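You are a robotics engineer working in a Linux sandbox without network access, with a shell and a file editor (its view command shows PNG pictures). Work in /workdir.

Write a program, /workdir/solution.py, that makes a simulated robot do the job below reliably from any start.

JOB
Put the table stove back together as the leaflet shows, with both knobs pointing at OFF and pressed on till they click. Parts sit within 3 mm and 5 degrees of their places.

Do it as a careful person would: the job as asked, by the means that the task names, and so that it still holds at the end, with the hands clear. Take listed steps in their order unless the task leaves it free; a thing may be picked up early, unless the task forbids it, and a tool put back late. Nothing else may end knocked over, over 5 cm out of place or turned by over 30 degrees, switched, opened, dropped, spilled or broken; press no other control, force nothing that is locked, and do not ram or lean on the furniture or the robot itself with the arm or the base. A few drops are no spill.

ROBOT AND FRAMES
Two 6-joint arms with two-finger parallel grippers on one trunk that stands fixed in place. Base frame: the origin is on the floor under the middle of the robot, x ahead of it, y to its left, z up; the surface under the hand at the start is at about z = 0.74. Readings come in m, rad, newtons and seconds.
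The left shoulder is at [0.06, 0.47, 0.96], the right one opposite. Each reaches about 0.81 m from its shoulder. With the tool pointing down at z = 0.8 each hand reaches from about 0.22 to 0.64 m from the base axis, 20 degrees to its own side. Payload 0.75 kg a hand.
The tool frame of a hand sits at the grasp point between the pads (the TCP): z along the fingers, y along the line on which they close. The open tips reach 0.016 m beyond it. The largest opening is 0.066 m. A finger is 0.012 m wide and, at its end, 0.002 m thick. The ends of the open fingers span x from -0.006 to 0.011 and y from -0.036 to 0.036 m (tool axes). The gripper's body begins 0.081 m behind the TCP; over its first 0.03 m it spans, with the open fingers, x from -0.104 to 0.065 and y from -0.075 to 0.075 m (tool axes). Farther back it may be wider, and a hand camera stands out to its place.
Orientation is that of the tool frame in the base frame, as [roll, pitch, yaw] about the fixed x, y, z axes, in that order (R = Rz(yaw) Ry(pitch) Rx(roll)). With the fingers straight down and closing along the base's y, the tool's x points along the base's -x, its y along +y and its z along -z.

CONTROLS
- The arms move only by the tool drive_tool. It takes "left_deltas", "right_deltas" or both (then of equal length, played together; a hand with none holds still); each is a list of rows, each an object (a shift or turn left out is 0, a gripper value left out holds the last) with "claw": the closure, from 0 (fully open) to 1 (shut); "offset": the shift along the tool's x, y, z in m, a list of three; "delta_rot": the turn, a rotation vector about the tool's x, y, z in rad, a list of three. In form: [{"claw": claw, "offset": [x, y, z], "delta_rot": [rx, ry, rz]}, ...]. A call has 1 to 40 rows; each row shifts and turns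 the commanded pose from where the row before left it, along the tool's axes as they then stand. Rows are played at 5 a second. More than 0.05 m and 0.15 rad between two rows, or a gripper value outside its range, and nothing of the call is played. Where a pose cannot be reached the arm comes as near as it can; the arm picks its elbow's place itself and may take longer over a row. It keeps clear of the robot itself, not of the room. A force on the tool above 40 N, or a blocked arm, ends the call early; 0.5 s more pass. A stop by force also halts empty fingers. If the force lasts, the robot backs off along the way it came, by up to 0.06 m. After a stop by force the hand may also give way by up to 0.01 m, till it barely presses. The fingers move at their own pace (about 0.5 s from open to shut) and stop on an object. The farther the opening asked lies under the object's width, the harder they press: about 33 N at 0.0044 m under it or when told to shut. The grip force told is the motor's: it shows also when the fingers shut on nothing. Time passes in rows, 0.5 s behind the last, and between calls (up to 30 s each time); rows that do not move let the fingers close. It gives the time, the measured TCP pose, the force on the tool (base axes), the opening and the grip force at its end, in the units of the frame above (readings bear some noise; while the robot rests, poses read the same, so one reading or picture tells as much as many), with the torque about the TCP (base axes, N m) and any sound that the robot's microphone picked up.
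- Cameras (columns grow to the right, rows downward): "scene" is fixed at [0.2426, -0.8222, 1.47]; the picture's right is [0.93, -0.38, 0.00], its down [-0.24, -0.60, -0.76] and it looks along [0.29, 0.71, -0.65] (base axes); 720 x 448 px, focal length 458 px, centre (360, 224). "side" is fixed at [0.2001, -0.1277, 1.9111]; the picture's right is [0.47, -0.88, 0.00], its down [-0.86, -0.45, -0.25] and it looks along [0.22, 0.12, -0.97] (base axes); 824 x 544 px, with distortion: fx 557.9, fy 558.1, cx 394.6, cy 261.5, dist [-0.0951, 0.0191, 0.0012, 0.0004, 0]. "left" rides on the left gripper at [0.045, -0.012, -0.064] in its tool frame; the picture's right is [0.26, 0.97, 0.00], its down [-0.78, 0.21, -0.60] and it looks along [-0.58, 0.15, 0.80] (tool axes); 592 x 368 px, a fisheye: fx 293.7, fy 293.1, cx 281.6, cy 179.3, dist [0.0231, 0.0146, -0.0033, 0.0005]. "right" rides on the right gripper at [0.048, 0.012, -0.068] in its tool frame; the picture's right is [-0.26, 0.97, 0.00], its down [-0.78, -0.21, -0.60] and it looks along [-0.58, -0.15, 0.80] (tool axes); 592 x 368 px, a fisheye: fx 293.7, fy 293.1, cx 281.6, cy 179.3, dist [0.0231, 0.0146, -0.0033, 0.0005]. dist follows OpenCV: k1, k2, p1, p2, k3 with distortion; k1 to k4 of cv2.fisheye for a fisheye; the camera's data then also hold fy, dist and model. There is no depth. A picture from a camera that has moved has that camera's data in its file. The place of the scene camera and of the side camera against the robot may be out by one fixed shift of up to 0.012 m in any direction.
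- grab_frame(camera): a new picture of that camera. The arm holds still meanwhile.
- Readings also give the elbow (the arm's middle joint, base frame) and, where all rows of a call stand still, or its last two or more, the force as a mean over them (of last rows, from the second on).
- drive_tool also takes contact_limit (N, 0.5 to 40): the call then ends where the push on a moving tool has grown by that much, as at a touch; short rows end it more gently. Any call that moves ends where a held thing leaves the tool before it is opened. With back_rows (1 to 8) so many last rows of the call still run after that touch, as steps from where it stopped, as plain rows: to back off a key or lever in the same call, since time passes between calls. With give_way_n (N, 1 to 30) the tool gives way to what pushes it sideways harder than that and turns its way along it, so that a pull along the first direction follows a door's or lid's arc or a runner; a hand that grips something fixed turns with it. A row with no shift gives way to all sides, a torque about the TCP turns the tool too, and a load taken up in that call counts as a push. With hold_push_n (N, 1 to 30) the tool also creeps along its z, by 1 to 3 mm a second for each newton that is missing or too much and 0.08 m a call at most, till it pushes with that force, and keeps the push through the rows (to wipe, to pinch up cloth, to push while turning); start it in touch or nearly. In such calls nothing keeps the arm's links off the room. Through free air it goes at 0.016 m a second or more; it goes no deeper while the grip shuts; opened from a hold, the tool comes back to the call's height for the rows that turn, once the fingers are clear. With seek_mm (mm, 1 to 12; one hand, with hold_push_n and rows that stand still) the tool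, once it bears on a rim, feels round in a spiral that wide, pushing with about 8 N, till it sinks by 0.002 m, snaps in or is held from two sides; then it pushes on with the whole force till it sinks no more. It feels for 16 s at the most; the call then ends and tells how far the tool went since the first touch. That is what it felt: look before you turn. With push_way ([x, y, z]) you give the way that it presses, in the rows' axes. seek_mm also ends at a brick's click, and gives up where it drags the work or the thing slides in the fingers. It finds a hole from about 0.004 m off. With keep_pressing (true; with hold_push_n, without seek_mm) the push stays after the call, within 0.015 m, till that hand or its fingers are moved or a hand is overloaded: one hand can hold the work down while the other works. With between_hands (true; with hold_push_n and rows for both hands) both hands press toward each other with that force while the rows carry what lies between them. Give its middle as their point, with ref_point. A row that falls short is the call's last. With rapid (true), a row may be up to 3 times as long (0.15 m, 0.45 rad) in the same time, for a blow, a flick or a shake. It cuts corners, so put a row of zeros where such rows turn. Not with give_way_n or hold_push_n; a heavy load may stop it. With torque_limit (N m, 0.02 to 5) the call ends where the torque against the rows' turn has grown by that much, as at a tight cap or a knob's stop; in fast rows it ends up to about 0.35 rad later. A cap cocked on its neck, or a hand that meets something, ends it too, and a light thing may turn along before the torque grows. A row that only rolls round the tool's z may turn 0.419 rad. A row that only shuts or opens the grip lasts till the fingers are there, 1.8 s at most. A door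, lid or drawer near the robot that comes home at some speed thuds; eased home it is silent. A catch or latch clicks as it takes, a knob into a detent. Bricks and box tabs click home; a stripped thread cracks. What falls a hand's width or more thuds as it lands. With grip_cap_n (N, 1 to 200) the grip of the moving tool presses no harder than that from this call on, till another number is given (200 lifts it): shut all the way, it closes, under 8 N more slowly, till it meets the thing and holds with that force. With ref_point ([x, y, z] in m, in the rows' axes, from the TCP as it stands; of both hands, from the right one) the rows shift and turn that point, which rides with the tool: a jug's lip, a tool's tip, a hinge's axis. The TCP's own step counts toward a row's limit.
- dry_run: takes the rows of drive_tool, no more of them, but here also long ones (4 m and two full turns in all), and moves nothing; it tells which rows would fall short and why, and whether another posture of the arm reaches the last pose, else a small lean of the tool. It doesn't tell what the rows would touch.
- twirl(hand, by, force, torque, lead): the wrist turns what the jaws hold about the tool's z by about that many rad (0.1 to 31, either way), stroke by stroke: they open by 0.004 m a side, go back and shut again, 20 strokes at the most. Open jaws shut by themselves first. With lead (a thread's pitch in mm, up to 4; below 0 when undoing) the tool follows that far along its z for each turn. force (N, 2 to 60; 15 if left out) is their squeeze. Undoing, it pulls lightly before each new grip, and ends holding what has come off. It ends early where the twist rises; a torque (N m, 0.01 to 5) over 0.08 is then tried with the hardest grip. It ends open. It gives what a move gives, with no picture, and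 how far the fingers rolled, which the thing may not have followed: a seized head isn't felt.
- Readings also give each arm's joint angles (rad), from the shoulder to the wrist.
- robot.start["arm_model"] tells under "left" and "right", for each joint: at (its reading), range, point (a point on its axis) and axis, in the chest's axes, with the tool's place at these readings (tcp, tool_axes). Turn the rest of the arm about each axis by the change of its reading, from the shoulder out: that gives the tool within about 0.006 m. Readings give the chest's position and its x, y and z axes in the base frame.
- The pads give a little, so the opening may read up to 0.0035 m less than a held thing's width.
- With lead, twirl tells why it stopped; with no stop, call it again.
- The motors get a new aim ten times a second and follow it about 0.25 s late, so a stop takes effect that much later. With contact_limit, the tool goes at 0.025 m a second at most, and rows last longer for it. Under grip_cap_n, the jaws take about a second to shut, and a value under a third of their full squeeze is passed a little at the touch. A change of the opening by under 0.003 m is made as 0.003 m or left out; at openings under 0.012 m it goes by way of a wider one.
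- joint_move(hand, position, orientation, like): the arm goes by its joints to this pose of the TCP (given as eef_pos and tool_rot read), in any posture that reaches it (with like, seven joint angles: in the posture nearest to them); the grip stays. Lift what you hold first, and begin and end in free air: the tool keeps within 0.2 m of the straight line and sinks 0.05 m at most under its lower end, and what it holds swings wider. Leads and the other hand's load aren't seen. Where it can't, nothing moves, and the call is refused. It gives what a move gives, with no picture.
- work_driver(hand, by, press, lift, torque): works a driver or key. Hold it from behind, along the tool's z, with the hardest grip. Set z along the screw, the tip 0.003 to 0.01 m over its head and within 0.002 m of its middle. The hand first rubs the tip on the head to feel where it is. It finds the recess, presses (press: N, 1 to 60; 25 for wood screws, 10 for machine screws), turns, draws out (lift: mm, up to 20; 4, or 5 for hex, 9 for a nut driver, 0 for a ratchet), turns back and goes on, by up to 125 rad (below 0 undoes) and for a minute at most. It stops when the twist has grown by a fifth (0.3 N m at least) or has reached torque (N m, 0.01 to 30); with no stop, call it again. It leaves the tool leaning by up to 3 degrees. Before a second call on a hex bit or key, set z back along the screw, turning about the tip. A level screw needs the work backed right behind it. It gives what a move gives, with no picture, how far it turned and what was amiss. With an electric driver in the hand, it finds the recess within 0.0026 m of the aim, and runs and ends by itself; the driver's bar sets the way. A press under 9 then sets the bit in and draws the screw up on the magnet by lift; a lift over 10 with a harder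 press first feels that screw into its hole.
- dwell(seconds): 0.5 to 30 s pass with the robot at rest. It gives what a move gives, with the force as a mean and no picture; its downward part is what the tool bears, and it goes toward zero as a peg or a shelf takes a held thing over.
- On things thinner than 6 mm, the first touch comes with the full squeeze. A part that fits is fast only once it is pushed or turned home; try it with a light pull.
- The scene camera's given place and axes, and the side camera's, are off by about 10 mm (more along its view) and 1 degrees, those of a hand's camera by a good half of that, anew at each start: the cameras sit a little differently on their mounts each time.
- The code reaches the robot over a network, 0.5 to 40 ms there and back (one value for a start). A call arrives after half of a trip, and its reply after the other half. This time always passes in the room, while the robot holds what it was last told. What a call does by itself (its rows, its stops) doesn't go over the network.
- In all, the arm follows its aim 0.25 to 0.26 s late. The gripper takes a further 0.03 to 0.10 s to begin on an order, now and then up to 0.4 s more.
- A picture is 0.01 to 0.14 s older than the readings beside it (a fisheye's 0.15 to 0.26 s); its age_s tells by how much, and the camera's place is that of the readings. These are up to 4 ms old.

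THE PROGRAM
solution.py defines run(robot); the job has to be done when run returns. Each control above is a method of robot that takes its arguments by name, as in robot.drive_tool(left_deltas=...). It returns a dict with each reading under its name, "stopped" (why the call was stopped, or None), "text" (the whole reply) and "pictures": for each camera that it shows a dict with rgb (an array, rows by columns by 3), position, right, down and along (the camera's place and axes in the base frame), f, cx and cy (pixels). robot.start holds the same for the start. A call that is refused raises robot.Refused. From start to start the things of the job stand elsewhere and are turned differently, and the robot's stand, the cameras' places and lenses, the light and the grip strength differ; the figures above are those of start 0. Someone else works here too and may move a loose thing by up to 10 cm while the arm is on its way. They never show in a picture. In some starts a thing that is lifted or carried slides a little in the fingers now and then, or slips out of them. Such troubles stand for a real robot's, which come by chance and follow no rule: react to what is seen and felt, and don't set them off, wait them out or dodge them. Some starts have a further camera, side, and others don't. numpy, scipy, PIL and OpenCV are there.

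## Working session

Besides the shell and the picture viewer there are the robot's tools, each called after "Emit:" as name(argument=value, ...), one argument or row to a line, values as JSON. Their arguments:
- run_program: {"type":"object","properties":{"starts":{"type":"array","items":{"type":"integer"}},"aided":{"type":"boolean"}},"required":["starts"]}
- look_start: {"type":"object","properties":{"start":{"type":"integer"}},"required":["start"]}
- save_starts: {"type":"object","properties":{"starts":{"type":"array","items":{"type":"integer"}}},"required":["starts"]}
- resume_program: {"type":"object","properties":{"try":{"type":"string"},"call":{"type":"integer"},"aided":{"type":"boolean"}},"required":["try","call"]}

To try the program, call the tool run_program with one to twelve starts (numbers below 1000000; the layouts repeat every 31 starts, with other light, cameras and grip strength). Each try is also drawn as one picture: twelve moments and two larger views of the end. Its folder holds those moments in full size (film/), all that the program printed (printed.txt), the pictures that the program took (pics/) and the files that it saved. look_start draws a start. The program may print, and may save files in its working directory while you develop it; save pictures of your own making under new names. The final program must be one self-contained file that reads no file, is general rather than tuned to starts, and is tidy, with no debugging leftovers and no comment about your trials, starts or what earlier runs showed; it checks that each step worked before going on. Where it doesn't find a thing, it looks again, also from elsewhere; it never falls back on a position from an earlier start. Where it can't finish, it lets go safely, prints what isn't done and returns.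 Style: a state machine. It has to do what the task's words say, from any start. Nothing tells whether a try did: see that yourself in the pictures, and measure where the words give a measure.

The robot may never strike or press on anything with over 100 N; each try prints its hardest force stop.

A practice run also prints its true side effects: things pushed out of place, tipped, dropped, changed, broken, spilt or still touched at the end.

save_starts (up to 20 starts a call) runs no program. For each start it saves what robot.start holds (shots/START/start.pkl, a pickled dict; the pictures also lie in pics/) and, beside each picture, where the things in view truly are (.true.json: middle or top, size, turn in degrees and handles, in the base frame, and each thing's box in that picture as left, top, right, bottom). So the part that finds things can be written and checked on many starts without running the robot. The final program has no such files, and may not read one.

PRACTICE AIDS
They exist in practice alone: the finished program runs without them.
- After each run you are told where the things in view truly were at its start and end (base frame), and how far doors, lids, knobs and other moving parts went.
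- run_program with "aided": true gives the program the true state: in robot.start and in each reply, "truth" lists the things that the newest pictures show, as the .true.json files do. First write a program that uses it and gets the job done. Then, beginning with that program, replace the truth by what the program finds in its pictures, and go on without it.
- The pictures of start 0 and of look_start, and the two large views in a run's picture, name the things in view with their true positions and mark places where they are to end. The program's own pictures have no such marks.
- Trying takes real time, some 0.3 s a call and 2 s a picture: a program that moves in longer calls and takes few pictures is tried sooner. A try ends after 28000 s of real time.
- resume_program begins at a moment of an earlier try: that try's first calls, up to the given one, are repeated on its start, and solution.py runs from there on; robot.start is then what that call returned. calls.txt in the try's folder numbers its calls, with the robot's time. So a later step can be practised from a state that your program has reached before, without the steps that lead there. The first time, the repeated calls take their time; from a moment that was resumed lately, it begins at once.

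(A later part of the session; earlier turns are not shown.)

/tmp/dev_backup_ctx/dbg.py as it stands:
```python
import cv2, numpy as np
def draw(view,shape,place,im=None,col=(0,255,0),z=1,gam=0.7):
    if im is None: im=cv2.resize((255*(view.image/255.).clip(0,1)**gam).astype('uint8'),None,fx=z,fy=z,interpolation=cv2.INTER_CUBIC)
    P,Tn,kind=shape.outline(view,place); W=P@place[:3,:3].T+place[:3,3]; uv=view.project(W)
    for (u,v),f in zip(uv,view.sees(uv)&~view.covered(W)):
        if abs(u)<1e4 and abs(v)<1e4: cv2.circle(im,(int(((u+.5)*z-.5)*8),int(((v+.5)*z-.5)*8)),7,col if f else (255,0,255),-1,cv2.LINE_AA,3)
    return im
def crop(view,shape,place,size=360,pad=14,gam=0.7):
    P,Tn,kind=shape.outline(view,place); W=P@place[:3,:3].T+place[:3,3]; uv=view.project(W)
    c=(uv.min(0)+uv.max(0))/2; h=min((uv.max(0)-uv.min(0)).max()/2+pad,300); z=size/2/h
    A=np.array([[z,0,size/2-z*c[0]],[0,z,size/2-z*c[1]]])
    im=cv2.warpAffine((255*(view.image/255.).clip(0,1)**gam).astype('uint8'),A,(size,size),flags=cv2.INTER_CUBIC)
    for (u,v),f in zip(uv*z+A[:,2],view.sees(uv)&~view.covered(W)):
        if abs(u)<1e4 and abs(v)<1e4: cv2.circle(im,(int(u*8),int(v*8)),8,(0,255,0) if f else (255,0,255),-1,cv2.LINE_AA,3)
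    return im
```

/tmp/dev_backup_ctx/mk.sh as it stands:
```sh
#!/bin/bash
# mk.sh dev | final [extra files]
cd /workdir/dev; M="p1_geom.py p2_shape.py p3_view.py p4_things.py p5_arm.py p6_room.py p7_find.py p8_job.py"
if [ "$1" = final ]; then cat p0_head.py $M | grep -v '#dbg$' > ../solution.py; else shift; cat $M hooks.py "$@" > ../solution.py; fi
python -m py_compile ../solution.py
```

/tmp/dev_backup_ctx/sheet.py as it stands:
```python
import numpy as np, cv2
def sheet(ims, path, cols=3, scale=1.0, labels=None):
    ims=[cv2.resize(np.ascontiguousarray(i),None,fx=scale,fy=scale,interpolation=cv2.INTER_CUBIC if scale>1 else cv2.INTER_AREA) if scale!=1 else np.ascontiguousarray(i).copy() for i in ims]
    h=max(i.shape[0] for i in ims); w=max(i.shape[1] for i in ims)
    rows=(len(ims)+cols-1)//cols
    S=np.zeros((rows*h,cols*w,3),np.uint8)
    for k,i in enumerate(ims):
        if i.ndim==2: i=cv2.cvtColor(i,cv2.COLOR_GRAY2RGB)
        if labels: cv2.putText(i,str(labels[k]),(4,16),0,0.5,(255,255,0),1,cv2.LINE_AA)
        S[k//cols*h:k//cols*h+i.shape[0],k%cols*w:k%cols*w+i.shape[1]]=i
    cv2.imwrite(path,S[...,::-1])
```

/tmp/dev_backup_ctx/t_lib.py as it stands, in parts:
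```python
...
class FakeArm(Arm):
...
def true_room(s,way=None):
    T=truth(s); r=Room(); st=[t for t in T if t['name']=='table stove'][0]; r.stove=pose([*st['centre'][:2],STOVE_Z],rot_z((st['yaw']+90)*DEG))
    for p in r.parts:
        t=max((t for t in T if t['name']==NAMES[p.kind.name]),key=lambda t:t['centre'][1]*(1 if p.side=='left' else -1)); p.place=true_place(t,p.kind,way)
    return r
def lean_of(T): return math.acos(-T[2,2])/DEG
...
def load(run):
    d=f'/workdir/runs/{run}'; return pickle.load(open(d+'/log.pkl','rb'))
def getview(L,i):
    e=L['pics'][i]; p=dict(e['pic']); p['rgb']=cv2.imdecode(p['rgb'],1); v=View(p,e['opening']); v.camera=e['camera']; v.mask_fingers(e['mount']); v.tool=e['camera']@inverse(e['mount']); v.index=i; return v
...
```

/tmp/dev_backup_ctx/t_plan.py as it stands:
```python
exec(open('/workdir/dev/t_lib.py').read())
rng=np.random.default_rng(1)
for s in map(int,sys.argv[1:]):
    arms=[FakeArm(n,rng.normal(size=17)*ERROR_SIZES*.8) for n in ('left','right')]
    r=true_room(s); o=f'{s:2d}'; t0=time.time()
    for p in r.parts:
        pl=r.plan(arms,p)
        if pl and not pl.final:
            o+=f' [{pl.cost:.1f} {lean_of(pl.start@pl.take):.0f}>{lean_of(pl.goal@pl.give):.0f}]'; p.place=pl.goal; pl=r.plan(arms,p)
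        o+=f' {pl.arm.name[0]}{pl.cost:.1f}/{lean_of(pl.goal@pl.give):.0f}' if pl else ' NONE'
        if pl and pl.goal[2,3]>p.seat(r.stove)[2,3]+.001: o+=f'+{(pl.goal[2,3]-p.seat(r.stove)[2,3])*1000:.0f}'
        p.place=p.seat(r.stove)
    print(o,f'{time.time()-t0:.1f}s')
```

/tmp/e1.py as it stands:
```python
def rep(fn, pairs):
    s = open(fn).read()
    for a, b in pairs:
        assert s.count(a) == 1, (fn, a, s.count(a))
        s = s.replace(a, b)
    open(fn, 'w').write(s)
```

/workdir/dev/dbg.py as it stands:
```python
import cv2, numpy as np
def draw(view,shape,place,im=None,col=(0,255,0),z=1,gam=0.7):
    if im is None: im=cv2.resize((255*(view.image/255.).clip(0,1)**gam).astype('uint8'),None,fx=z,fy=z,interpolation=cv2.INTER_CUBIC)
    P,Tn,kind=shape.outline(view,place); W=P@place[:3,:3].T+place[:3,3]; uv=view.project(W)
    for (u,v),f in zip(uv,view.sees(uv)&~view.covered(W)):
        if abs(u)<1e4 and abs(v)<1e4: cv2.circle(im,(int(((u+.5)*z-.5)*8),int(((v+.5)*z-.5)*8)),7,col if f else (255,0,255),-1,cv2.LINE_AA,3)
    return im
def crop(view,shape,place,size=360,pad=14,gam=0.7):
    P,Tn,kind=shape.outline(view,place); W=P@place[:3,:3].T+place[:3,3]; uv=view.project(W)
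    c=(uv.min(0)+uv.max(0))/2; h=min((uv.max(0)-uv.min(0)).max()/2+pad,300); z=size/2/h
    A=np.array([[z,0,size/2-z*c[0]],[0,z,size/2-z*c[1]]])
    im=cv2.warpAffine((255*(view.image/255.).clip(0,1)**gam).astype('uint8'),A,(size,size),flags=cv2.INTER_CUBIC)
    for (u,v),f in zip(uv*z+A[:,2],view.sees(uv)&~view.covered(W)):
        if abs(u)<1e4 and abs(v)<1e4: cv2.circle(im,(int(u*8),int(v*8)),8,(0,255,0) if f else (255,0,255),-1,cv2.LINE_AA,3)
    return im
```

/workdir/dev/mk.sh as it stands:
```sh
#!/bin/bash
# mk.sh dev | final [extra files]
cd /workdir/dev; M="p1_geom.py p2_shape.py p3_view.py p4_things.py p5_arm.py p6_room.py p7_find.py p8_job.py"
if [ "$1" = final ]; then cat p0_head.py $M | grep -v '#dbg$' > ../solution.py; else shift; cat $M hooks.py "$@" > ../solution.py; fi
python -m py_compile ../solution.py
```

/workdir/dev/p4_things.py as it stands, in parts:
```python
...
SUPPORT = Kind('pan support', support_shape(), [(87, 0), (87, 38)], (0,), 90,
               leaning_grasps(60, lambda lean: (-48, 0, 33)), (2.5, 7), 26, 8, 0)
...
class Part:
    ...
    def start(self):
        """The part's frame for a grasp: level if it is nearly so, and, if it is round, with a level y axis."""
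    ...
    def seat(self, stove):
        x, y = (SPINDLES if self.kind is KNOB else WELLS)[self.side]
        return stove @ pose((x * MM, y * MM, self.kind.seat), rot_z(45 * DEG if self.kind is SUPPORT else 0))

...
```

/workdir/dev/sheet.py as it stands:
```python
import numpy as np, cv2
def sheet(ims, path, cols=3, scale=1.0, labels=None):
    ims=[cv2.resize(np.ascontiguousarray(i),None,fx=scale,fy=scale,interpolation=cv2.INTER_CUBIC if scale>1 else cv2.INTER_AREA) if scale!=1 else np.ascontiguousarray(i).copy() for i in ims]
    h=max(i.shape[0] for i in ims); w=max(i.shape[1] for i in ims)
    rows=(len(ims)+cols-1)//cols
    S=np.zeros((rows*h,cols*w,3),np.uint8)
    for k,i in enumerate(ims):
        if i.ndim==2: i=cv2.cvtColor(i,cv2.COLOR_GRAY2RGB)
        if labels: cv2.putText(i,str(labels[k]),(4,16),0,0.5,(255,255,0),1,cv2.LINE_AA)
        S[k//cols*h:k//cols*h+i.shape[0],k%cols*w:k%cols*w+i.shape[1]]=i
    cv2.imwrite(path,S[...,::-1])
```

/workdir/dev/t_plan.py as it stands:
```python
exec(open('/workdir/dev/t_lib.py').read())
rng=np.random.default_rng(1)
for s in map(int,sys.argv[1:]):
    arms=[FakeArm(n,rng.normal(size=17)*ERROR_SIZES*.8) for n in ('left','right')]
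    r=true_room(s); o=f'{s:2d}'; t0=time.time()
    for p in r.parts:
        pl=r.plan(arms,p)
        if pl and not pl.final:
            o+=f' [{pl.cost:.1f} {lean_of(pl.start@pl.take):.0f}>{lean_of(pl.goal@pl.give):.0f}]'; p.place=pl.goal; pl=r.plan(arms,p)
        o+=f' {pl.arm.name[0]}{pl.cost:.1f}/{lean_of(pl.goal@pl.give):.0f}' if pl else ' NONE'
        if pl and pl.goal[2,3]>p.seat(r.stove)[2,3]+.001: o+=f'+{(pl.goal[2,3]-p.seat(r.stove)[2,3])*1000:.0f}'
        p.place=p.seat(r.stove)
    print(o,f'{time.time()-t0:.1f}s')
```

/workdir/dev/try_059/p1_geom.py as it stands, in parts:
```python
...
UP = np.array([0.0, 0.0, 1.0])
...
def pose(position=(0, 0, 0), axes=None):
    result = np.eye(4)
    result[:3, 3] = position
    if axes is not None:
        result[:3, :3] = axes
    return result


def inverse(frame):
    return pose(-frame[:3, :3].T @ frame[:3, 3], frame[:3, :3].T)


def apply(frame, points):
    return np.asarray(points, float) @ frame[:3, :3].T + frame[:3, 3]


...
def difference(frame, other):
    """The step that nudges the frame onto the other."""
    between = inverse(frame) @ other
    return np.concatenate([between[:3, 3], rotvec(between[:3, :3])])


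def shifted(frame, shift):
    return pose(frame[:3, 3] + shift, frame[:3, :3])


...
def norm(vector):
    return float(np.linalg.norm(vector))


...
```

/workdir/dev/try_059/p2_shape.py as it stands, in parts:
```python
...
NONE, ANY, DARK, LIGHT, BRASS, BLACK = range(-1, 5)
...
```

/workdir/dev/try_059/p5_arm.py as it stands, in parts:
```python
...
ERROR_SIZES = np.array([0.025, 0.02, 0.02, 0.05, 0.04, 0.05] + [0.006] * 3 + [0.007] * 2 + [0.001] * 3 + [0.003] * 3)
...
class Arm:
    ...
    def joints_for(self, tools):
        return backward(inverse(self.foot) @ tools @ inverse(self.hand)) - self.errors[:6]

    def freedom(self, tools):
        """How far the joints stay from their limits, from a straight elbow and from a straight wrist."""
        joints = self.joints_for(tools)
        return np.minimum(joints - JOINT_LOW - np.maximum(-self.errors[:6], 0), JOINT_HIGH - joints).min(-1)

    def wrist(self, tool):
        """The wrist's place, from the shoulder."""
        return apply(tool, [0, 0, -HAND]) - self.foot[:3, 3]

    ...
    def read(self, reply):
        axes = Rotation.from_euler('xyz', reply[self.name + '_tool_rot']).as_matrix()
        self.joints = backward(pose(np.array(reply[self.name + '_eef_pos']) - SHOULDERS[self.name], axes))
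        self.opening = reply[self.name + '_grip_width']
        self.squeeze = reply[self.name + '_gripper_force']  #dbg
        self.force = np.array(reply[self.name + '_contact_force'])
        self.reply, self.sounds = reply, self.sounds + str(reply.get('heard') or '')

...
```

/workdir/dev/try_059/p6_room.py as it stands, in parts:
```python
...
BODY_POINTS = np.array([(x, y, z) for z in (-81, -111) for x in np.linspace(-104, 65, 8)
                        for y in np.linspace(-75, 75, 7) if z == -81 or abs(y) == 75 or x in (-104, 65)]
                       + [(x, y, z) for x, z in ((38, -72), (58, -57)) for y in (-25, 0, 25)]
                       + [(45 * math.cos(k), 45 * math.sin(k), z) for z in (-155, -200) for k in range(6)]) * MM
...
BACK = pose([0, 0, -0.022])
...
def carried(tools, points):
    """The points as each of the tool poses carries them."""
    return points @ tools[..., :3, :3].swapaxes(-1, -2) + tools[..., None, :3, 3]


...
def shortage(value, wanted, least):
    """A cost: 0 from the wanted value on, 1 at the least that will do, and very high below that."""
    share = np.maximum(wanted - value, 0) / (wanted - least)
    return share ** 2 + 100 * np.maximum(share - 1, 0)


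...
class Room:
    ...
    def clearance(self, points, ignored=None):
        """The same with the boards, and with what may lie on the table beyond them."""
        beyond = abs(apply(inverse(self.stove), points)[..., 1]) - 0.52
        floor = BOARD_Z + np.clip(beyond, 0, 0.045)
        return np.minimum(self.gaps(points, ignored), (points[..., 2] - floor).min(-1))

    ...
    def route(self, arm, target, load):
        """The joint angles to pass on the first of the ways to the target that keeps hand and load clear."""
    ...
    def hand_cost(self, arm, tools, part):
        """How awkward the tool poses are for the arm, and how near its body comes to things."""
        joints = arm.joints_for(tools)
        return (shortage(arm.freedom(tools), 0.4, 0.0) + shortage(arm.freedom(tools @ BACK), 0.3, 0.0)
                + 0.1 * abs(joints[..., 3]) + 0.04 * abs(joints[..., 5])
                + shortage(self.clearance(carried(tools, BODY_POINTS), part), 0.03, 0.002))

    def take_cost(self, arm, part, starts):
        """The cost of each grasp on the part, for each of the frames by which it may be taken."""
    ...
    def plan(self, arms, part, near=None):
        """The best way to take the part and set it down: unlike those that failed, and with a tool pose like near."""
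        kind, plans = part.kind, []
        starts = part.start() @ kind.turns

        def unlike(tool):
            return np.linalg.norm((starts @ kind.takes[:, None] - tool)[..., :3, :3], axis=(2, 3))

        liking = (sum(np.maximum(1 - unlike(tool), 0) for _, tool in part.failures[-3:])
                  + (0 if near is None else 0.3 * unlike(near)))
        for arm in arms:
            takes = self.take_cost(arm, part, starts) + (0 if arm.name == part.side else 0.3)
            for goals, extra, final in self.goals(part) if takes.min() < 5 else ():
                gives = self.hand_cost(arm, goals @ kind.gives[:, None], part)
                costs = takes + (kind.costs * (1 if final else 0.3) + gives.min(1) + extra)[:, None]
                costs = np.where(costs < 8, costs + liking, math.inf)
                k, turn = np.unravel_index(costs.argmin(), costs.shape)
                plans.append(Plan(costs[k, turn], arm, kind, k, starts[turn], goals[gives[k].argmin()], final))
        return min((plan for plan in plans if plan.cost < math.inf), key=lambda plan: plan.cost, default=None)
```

```bash
cd /workdir/dev; grep -E '^ *[0-9]+ p(5[1-9]|4[1-9]) ' ../runs/060_start165/notes.txt | cut -c1-200; grep -l "out of reach" ../runs/*/printed.txt | head -20
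```

```text
  478 p41   stove q1.00/18 [-0.2  0.  -0.2]
  478 p41   after q0.83/54 [0.1 0.5 0.2] tilt 0.2 yaw 20.0 TRUE [ 0.8  1.4 -0.5] tilt 0 yaw 144 z -23
  478 p41 choose right large burner
  478 p41 approach left small cap
  478 p41   plan left cost 7.75 lean 55>65 final True
  497 p42   spigot 0.00
  497 p42   pre left small cap s0.64 q0.77/57 at [-229.8  120.5  -55. ] tilt 1 moved [ 0.7  0.3 -0.7]
  497 p42   plan left cost 7.79 lean 55>65 final True
  497 p42 take left small cap
  504 p42   closed 44.5 26 [-0.6  0.5 -1.2]
  510 p43   load w 45.1 11N q0.54/29 [0.2 0.9 1.2 8.2 5.2]  TRUE [ 1.2 -1.2  1. ] tilt 1 yaw -154 z -18
  510 p43 carry left small cap
  522 p44   load w 44.5 24N q0.57/30 [ 0.4  0.2 -0.5  6.2 -0.8]  TRUE [ 0.8 -1.3 -0.3] tilt 9 yaw -94 z 29
  522 p44   stove q0.79/22 [-0.2  0.7  1.2]
  522 p44 set_down left small cap
  526 p44   down [-0.1  0.   0.2] (1.4,0.5,4.9)F3 (0.4,0.4,-0.7)F5
  526 p44   rest [ 0.4  0.4 -0.7]
  526 p44 let_go left small cap
  528 p44 withdraw left small cap
  533 p45   spigot 0.00
  533 p45   stove q0.86/25 [-0.2  0.7  0.6]
  533 p45   after q0.47/34 [-0.9  0.5  0.4] tilt 4.6 yaw -30.0 TRUE [ 0.8  0.6 -0. ] tilt 0 yaw -94 z 11
  533 p45 choose left small cap
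  533 p45 find left small cap
  547 p47   adopt left small cap s0.68 q0.74/111 at [ 24.1 123.2  18.5] tilt 1
  547 p47 choose left small cap
  547 p47 approach right large cap
  547 p47   plan right cost 0.61 lean 30>30 final True
  568 p48   spigot 0.43
  568 p48   pre right large cap s0.46 q0.71/51 at [-141.4 -301.8  -54.2] tilt 1 moved [ 0.7  0.3 -0.6]
  568 p48   plan right cost 0.61 lean 30>30 final True
  568 p48 take right large cap
  579 p48   closed 56.6 25 [-0.6 -0.7 -0.7]
  585 p49   load w 57.0 11N q0.58/35 [ 0.3  0.2  0.5 -3.5 -4. ]  TRUE [0.7 1.  1.4] tilt 0 yaw 82 z -18
  585 p49 carry right large cap
  614 p51   spigot 0.88
  614 p51   stove q1.00/20 [-0.3 -0.  -0.2]
  614 p51   after q0.91/60 [ 0.8  0.  -0.8] tilt 0.9 yaw 20.3 TRUE [ 0.8  0.4 -0. ] tilt 0 yaw 11 z 11
  614 p51 choose right large cap
  614 p51 approach left pan support
  614 p51   plan left cost 2.27 lean 40>40 final True
  628 p52   pre left pan support s0.78 q0.86/134 at [ 79.4 475.9 -41.6] tilt 4 moved [-0.5  0.8  0. ]
  628 p52   plan left cost 2.26 lean 40>40 final True
  628 p52 take left pan support
  635 p52   closed 4.6 25 [-0.7  0.6 -1. ]
  640 p53   load w 4.6 25N q0.98/110 [-0.   0.6  0.8 -0.2 -5.8]  TRUE [ 2.7 -1.8 -0.3] tilt 4 yaw 164 z -32
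  640 p53 carry left pan support
  648 p53   TROUBLE out of reach
  648 p53 recover left pan support
  648 p53 put_back left pan support
  648 p53   TROUBLE out of reach
  648 p53 let_down left pan support
  657 p53 recover left pan support
  660 p53 choose left pan support
  660 p53 find left pan support
  672 p55   adopt left pan support s0.77 q0.81/261 at [ 23.8 125.1  22.9] tilt 2
  672 p55 approach left pan support
  672 p55   plan left cost 1.39 lean 48>50 final True
  689 p56   pre left pan support s0.77 q0.85/134 at [ 23.2 126.3  23.8] tilt 2 moved [-0.6  1.2  0.8]
  689 p56   plan left cost 1.37 lean 48>50 final True
  689 p56 take left pan support
  700 p56   closed 4.6 25 [-0.4  0.1  0. ]
  705 p57   load w 4.6 25N q0.94/121 [ 0.6  1.1  0.2 12.6 -9.4]  TRUE [ 2.1 -1.2 -0.8] tilt 3 yaw 136 z 25
  705 p57 carry left pan support
  709 p58   load w 4.6 25N q0.93/120 [-0.2 -0.4  0.1  0.2  0.6]  TRUE [ 2.1 -1.6 -1. ] tilt 1 yaw 135 z 16
  709 p58   stove q0.79/68 [-0.8  0.9  0.4]
  709 p58 set_down left pan support
  714 p58   down [-0.2 -0.4  0.1] (-0.9,1.3,3.9)F1 (-0.4,0.4,2.3)F1
  714 p58   rest [-0.4  0.4  2.3]
  714 p58 let_go left pan support
  715 p58 withdraw left pan support
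  720 p59   stove q0.75/60 [-0.6  1.4  0.3]
  720 p59   after q0.83/129 [-0.6  0.   0.7] tilt 0.5 yaw -45.2 TRUE [ 0.8  0.6 -0. ] tilt 0 yaw 135 z 0
  720 p59 choose left pan support
  720 p59 approach right pan support
  720 p59   plan right cost 0.50 lean 25>25 final True
../runs/025_start0/printed.txt
../runs/030_start26/printed.txt
../runs/031_start10/printed.txt
../runs/034_start103/printed.txt
../runs/034_start105/printed.txt
../runs/059_start165/printed.txt
../runs/060_start165/printed.txt
```

```bash
cd /workdir/dev; export OMP_NUM_THREADS=1; cat > t_sup10.py <<'E'
exec(open('/workdir/dev/t_lib.py').read())
np.set_printoptions(precision=2)
L=load('060_start165'); arms=[FakeArm(n,L['arms'][n][0]) for n in ('left','right')]; a=arms[0]
r=Room(); r.stove=L['stove']
for p in r.parts[:6]: p.place=p.seat(r.stove); p.seated=True
p=r.parts[6]; p.place=[k for k in L['keeps'] if k['pic']==52 and k['tag']=='pre'][0]['place']
pl=r.plan(arms,p); print(pl.cost,lean_of(pl.goal@pl.give))
held=inverse([k for k in L['keeps'] if k['pic']==53 and k['tag']=='load'][0]['place'])@getview(L,53).tool
print(difference(pl.hold,held)*1000)
for h in (pl.give,held):
  for dz in (0,.011,.026,.05):
    t=shifted(pl.goal@h,dz*UP); print(dz,a.joints_for(t),a.freedom(t),norm(a.wrist(t)))
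print(a.errors[:6])
print(a.joints_for(pl.start@pl.take))
a.joints=getview(L,53).joints; a.opening=.005; p.place=None
t=shifted(pl.goal@held,.026*UP)
print(a.joints); print(r.route(a,t,apply(inverse(held),SUPPORT.hull)))
E
python t_sup10.py
```

```text
2.261579609180375 40.00000000000001
[-2.   -0.02  0.54  4.74  7.6   7.23]
0 [-0.59  1.21  0.39 -0.12  0.91  0.27] 0.004270523439132035 0.6027686531959464
0.011 [-0.59  1.21  0.35 -0.12  0.95  0.26] 0.00416069704483335 0.603732047208683
0.026 [-0.59  1.23  0.24 -0.11  1.03  0.24] -0.05708175807098409 0.6053654993894669
0.05 [-0.59  1.22  0.19 -0.1   1.09  0.23] -0.10565538970740782 0.6087391828114014
0 [-0.59  1.3   0.19 -0.11  1.02  0.26] -0.10565538970740782 0.606082573904307
0.011 [-0.59  1.28  0.19 -0.11  1.04  0.25] -0.10565538970740782 0.6070741789152959
0.026 [-0.59  1.26  0.19 -0.11  1.06  0.25] -0.10565538970740782 0.6087441790269129
0.05 [-0.59  1.22  0.19 -0.1   1.1   0.24] -0.10565538970740782 0.6121716608670328
[ 0.01 -0.    0.   -0.06 -0.03  0.02]
[-0.09  0.87  1.27 -0.48  0.42  0.6 ]Traceback (most recent call last):
  File "/workdir/dev/t_sup10.py", line 15, in <module>
    a.joints=getview(L,53).joints; a.opening=.005; p.place=None
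             ^^^^^^^^^^^^^^^^^^^^
AttributeError: 'View' object has no attribute 'joints'
```

```bash
cd /workdir/dev; export OMP_NUM_THREADS=1; cat > t_sup10.py <<'E'
exec(open('/workdir/dev/t_lib.py').read())
np.set_printoptions(precision=2)
L=load('060_start165'); arms=[FakeArm(n,L['arms'][n][0]) for n in ('left','right')]; a=arms[0]
r=Room(); r.stove=L['stove']
for k,pic in ((2,34),(4,42),(6,52)):
    for p in r.parts: p.place=None; p.seated=False
    for p in r.parts[:k]: p.place=p.seat(r.stove); p.seated=True
    p=r.parts[k]; kind=p.kind; p.place=[x for x in L['keeps'] if x['pic']==pic and x['tag']=='pre'][0]['place']
    starts=p.start()@kind.turns; sl=slice(-25-7,-25) if k==4 else slice(8,16) if k==2 else slice(6,13)
    print(p,'lean',np.array([lean_of(g) for g in kind.gives])[sl]); print(' kind',kind.costs[sl]); print(' take',r.take_cost(a,p,starts).min(1)[sl])
    for goals,extra,final in r.goals(p):
        T=goals@kind.gives[:,None]; c=r.hand_cost(a,T,p); b=T[range(len(T)),c.argmin(1)]
        print(' give',f'{extra:.1f}',c.min(1)[sl]); print('    free',a.freedom(b)[sl],'up',a.freedom(pose(.02*UP)@b)[sl],'body',r.clearance(carried(b,BODY_POINTS),p)[sl]*1000)
E
python t_sup10.py
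```

```text
left small burner lean [40. 45. 50. 55. 60. 65. 70. 75.]
 kind [0.5  0.61 0.72 0.84 0.97 1.11 1.26 1.42]
 take [ 0.16  0.17  0.19  0.29  0.55  0.95 11.4  39.63]
 give 0.0 [70.82 80.77 62.97 53.54 23.85 41.88 66.13 96.19]
    free [-0.13 -0.15 -0.17 -0.19 -0.06 -0.03 -0.02 -0.02] up [-0.11 -0.11 -0.13 -0.16 -0.02  0.02 -0.    0.03] body [ 24.03  16.49   8.9    1.46   0.67  -6.83 -14.17 -21.87]
 give 0.9 [67.21 71.94 55.64 47.19 14.06  8.12 29.8  57.27]
    free [-0.11 -0.13 -0.15 -0.18 -0.05 -0.   -0.   -0.  ] up [-0.11 -0.11 -0.12 -0.14 -0.01  0.04 -0.    0.04] body [ 33.01  25.48  17.88  10.28   2.87   1.8   -5.17 -12.87]
 give 1.7 [65.06 68.59 50.19 43.42  9.58  2.88  7.71 27.66]
    free [-0.11 -0.12 -0.14 -0.16 -0.03  0.01 -0.02  0.02] up [-0.11 -0.11 -0.11 -0.13  0.    0.05 -0.01  0.04] body [41.   33.48 25.88 18.27 10.72  3.17  2.83 -4.87]
left small cap lean [35. 40. 45. 50. 55. 60. 65.]
 kind [0.41 0.5  0.61 0.72 0.84 0.97 1.11]
 take [ 0.12  0.18  0.27  0.52  0.93 10.39 38.24]
 give 0.0 [65.06 66.12 70.67 53.54 45.81 12.43  6.34]
    free [-0.11 -0.11 -0.13 -0.15 -0.17 -0.04  0.  ] up [-0.11 -0.11 -0.11 -0.12 -0.14 -0.    0.04] body [43.08 35.79 28.34 20.78 13.16  5.6   1.8 ]
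 give 1.3 [65.37 69.89 45.28 44.84  8.37  8.91 12.62]
    free [-0.11 -0.12 -0.14 -0.17 -0.02  0.01 -0.  ] up [-0.11 -0.11 -0.11 -0.14  0.01  0.05 -0.  ] body [37.59 30.2  22.69 15.11  7.54  1.17 -0.5 ]
 give 2.6 [69.16 38.38 43.95  4.66  3.4   8.01 32.97]
    free [-0.12 -0.14 -0.17 -0.01  0.02 -0.01  0.03] up [-0.11 -0.11 -0.13  0.02  0.06  0.03  0.05] body [31.92 24.46 16.93  9.38  1.87  1.47 -6.33]
left pan support lean [30. 35. 40. 45. 50. 55. 60.]
 kind [0.32 0.41 0.5  0.61 0.72 0.84 0.97]
 take [ 0.15  0.17  0.54  1.59 26.24 61.31 96.55]
 give 0.0 [65.07 65.08  1.22  0.54  0.35  0.52  1.23]
    free [-0.11 -0.11  0.    0.13  0.18  0.2   0.11] up [-0.11 -0.11 -0.    0.15  0.21  0.24  0.13] body [66.01 58.84 51.47 43.96 36.37 28.75 21.17]
```

```bash
cd /workdir/dev; export OMP_NUM_THREADS=1; python - <<'E'
exec(open('/tmp/e1.py').read())
rep('p6_room.py', [("""        return (shortage(arm.freedom(tools), 0.4, 0.0) + shortage(arm.freedom(tools @ BACK), 0.3, 0.0)
                + 0.1""","""        return (shortage(arm.freedom(tools), 0.4, 0.0) + shortage(arm.freedom(tools @ BACK), 0.3, 0.0)
                + shortage(arm.freedom(pose(0.025 * UP) @ tools), 0.1, 0.0)
                + 0.1"""),
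("costs = np.where(costs < 8, costs + liking, math.inf)","costs = np.where(costs < 13, costs + liking, math.inf)")])
E
cat > t_mc10.py <<'E'
exec(open('/workdir/dev/t_lib.py').read())
rng=np.random.default_rng(2)
for i in range(int(sys.argv[2])):
    arms=[FakeArm(n,rng.normal(size=17)*ERROR_SIZES*.8) for n in ('left','right')]
    r=true_room(int(sys.argv[1])); o=''
    for k,p in enumerate(r.parts):
        if k%2==0:
            pl=r.plan(arms[:1],p)
            if pl:
                a=pl.arm; g=pl.goal@pl.give; t=pl.start@pl.take
                o+=f' | {pl.cost:.1f} {lean_of(t):.0f}>{lean_of(g):.0f} f{a.freedom(g):.2f},{a.freedom(pose(.025*UP)@g):.2f} b{r.clearance(carried(g,BODY_POINTS),p)*1000:.0f}'
            else: o+=' | NONE'
        p.place=p.seat(r.stove); p.seated=True
    print(o,flush=True)
E
time python t_mc10.py 10 14
```

```text
 | 0.8 25>40 f0.15,0.19 b20 | 5.6 60>60 f0.01,0.05 b11 | 5.5 55>60 f0.01,0.06 b8 | 8.9 45>40 f0.08,0.10 b51 | NONE
 | 0.7 25>40 f0.17,0.21 b20 | 4.9 60>60 f0.02,0.06 b3 | 5.0 55>60 f0.03,0.08 b8 | 3.6 45>40 f0.09,0.10 b51 | NONE
 | 0.6 25>35 f0.14,0.17 b30 | 3.8 55>55 f0.02,0.06 b10 | 3.3 55>55 f0.02,0.06 b13 | 3.1 45>40 f0.15,0.17 b51 | NONE
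 | 0.4 25>35 f0.18,0.21 b30 | 3.5 55>55 f0.07,0.11 b10 | 2.7 50>50 f0.01,0.05 b21 | 2.3 40>35 f0.11,0.13 b59 | NONE
 | 0.7 25>40 f0.18,0.22 b20 | 4.8 60>60 f0.03,0.08 b3 | 4.9 55>60 f0.05,0.09 b8 | 3.3 45>40 f0.10,0.11 b51 | NONE
 | 0.8 25>40 f0.16,0.20 b20 | 5.3 60>60 f0.00,0.04 b3 | 5.3 55>60 f0.02,0.06 b8 | 3.8 45>40 f0.06,0.06 b51 | NONE
 | 0.7 25>40 f0.20,0.24 b20 | 4.3 55>55 f-0.00,0.04 b10 | 3.6 55>55 f0.00,0.04 b13 | 3.3 45>40 f0.13,0.15 b51 | NONE
 | 0.7 25>35 f0.14,0.17 b30 | 4.0 55>55 f0.01,0.05 b10 | 3.4 55>55 f0.02,0.06 b13 | 3.3 45>40 f0.14,0.16 b51 | NONE
 | 0.5 25>35 f0.18,0.22 b30 | 3.4 55>55 f0.06,0.10 b10 | 2.8 55>55 f0.06,0.10 b13 | 3.5 45>40 f0.19,0.21 b51 | NONE
 | 0.7 25>40 f0.17,0.21 b20 | 4.5 55>55 f0.01,0.05 b18 | 3.6 55>55 f0.00,0.04 b13 | 3.6 45>40 f0.13,0.15 b51 | NONE
 | 0.7 25>40 f0.17,0.21 b20 | 4.6 55>55 f0.00,0.04 b18 | 4.3 50>55 f0.01,0.05 b15 | 6.6 45>40 f0.13,0.15 b51 | NONE
 | 0.7 25>40 f0.17,0.21 b20 | 5.0 60>60 f0.03,0.07 b3 | 5.1 55>60 f0.04,0.09 b8 | 3.7 45>40 f0.11,0.14 b51 | NONE
 | 0.6 25>40 f0.20,0.23 b20 | 3.9 55>55 f0.01,0.05 b10 | 3.3 55>55 f0.02,0.06 b13 | 3.4 45>40 f0.15,0.17 b51 | NONE
 | 0.8 25>40 f0.15,0.19 b20 | 5.4 60>60 f0.01,0.05 b11 | 5.4 55>60 f0.01,0.05 b8 | 3.5 45>40 f0.06,0.08 b51 | NONE
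real	0m42.608s
user	0m38.527s
sys	0m2.411s
```

```bash
cd /workdir/dev; export OMP_NUM_THREADS=1; cat > t_sup10.py <<'E'
exec(open('/workdir/dev/t_lib.py').read())
np.set_printoptions(precision=2)
L=load('060_start165'); arms=[FakeArm(n,L['arms'][n][0]) for n in ('left','right')]; a=arms[0]
r=Room(); r.stove=L['stove']
for k,pic in ((2,34),(4,42),(6,52)):
    for p in r.parts: p.place=None; p.seated=False
    for p in r.parts[:k]: p.place=p.seat(r.stove); p.seated=True
    p=r.parts[k]; kind=p.kind; p.place=[x for x in L['keeps'] if x['pic']==pic and x['tag']=='pre'][0]['place']
    pl=r.plan(arms,p); g=pl.goal@pl.give; t=pl.start@pl.take
    print(f'{p} {pl.cost:.1f} {lean_of(t):.0f}>{lean_of(g):.0f} f{a.freedom(g):.2f},{a.freedom(pose(.025*UP)@g):.2f} b{r.clearance(carried(g,BODY_POINTS),p)*1000:.0f} take f{a.freedom(t):.2f} b{r.clearance(carried(t,BODY_POINTS),p)*1000:.0f}')
E
python t_sup10.py; timeout 500 python t_plan.py $(seq 0 30)
```

```text
left small burner 6.8 65>65 f0.01,0.06 b3 take f0.36 b7
left small cap 7.9 55>65 f0.02,0.07 b2 take f0.33 b7
left pan support 2.7 45>45 f0.13,0.15 b44 take f0.15 b5
 0 l0.2/35 r0.1/35 l0.1/10 r0.2/10 l0.2/10 r0.2/10 l0.0/0 r0.1/5 l0.1/0 r0.1/5 11.1s
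 1 l0.1/35 r0.1/35 l0.4/20 [2.2 37>60] r0.2/20 l0.3/20 r0.3/20 l0.1/10 r0.1/10 l0.3/15 r0.3/15 12.6s
 2 l0.2/35 r0.2/35 [1.0 29>50] l0.9/35 r0.4/30 l0.7/40 r0.5/25 l1.2/35 r0.2/15 l1.4/35 r0.2/15 14.9s
 3 l0.1/35 r0.2/35 l0.3/20 r0.3/20 l0.2/20 r0.3/20 l0.1/5 r0.2/10 l0.2/10 r0.2/15 10.9s
 4 l0.1/35 r0.2/35 l0.7/35 r0.1/10 l0.6/30 r0.3/15 l0.3/20 r0.1/0 r0.5/5 r0.1/0 11.3s
 5 l0.2/35 r0.2/35 l0.3/20 [1.0 14>55] r0.3/25 l0.3/20 r0.4/20 l0.1/5 r0.2/10 l0.2/10 r0.3/15 13.7s
 6 l0.1/35 r0.2/35 [1.4 27>60] l0.1/10 r0.2/15 l0.1/5 r0.2/15 l0.0/0 r0.0/0 l0.1/0 r0.2/5 12.8s
 7 l0.1/35 r0.2/35 l0.3/20 r0.4/20 l0.2/15 r0.4/20 l0.1/10 r0.1/10 l0.2/10 r0.3/15 11.1s
 8 l0.2/35 r0.2/35 l0.3/20 r0.8/35 l0.3/20 r0.4/20 l0.1/10 r0.1/10 l0.2/15 r0.3/15 11.2s
 9 l0.1/35 r0.2/35 l0.4/20 r0.3/20 l0.3/20 r0.3/15 l0.2/10 r0.1/5 l0.2/10 r0.2/10 10.6s
10 l0.6/35 r0.2/35 l3.7/55+9 r0.6/30 l3.1/55 r0.6/30 l3.2/40 r0.5/25 r1.1/25 r0.2/15 10.1s
11 l0.1/35 r0.2/35 [1.1 9>70] l0.3/25 r0.4/20 l0.3/20 r0.3/20 l0.1/10 r0.1/10 l0.3/15 r0.2/15 14.1s
12 l0.2/35 r0.2/35 l0.4/20 r0.3/20 l0.4/20 r0.3/15 l0.4/20 r0.1/5 l0.3/15 r0.2/10 11.3s
13 l0.2/35 r0.1/35 l0.3/20 r0.3/20 l0.3/15 r0.3/15 l0.1/5 r0.1/5 l0.2/15 r0.2/10 11.7s
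14 l0.1/35 r0.2/35 l0.4/20 r0.4/25 l0.3/20 r0.4/20 l0.3/15 r0.1/10 l0.2/10 r0.3/15 10.4s
15 l0.1/35 r0.2/35 [1.1 10>70] l0.3/25 r0.9/40 l0.4/20 r1.0/40 l0.2/10 r0.4/25 l0.2/10 r1.2/35 12.8s
16 l0.1/35 r0.2/35 l0.1/0 r0.2/15 l0.1/0 r0.2/20 l0.0/0 r0.1/5 l0.1/0 r0.4/15 10.9s
17 l0.2/35 r0.1/35 l0.8/25 r0.2/10 l0.5/30 r0.2/15 l0.2/15 r0.0/0 l0.6/25 r0.1/0 11.1s
18 l0.2/35 r0.1/35 l0.9/40 r0.5/25 l0.9/40 r0.5/25 l0.4/30 r0.2/15 l1.4/35 r0.2/15 10.8s
19 l0.2/35 r0.1/35 l0.4/20 r0.5/25 l0.4/20 r0.4/25 l0.1/10 r0.2/10 l0.3/15 r0.4/15 10.4s
20 l0.2/35 r0.2/35 l0.8/35 r0.2/10 l0.8/35 r0.1/10 l0.4/25 r0.0/0 r0.5/5 r0.1/0 10.8s
21 l0.1/35 r0.2/35 l0.4/20 r0.3/20 l0.3/20 r0.3/20 l0.2/10 r0.1/10 l0.2/15 r0.2/10 11.6s
22 l0.2/35 r0.1/35 l0.0/0 r0.7/40 l0.0/0 r0.4/25 l0.0/0 r0.2/15 l0.0/0 l0.4/0 11.8s
23 l0.1/35 r0.2/35 l0.2/15 r0.7/35 l0.2/15 r0.5/25 l0.1/10 r0.2/15 l0.1/0 r0.6/25 11.4s
24 l0.2/35 r0.2/35 l0.3/20 r0.1/5 l0.3/20 r0.1/5 l0.1/5 r0.0/0 l0.4/15 r0.1/0 11.3s
25 l0.2/35 r0.2/35 l0.3/20 r0.4/25 l0.3/20 r0.3/20 l0.1/10 r0.1/10 l0.2/15 r0.3/15 11.5s
26 l0.1/35 r0.2/35 [1.0 17>55] l0.1/10 r0.2/10 l0.1/10 r0.2/10 l0.0/0 r0.0/0 l0.1/0 r0.1/5 14.6s
27 l0.1/35 r0.2/35 l0.4/20 r0.4/20 l0.3/20 r0.3/20 l0.1/10 r0.1/10 l0.2/15 r0.3/15 10.6s
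28 l0.2/35 r0.2/35 l0.1/5 r0.3/15 l0.1/5 r0.2/15 l0.0/0 r0.1/5 l0.1/0 r0.3/15 12.2s
29 l0.1/35 r0.2/35 [1.6 20>75] l0.3/20 r0.4/20 l0.3/20 r0.4/20 l0.2/15 r0.1/10 l0.2/15 r0.3/15 12.8s
30 l0.1/35 r0.2/35 l0.4/20 r0.4/25 l0.3/20 r0.4/20 l0.1/10 r0.2/10 l0.3/15 r0.3/15 11.7s
```

```bash
cd /workdir/dev
./mk.sh final; cd ..; awk 'length>120' solution.py | wc -l; grep -cE 'note\(|keep\(|dbg' solution.py
```

```text
0
0
```

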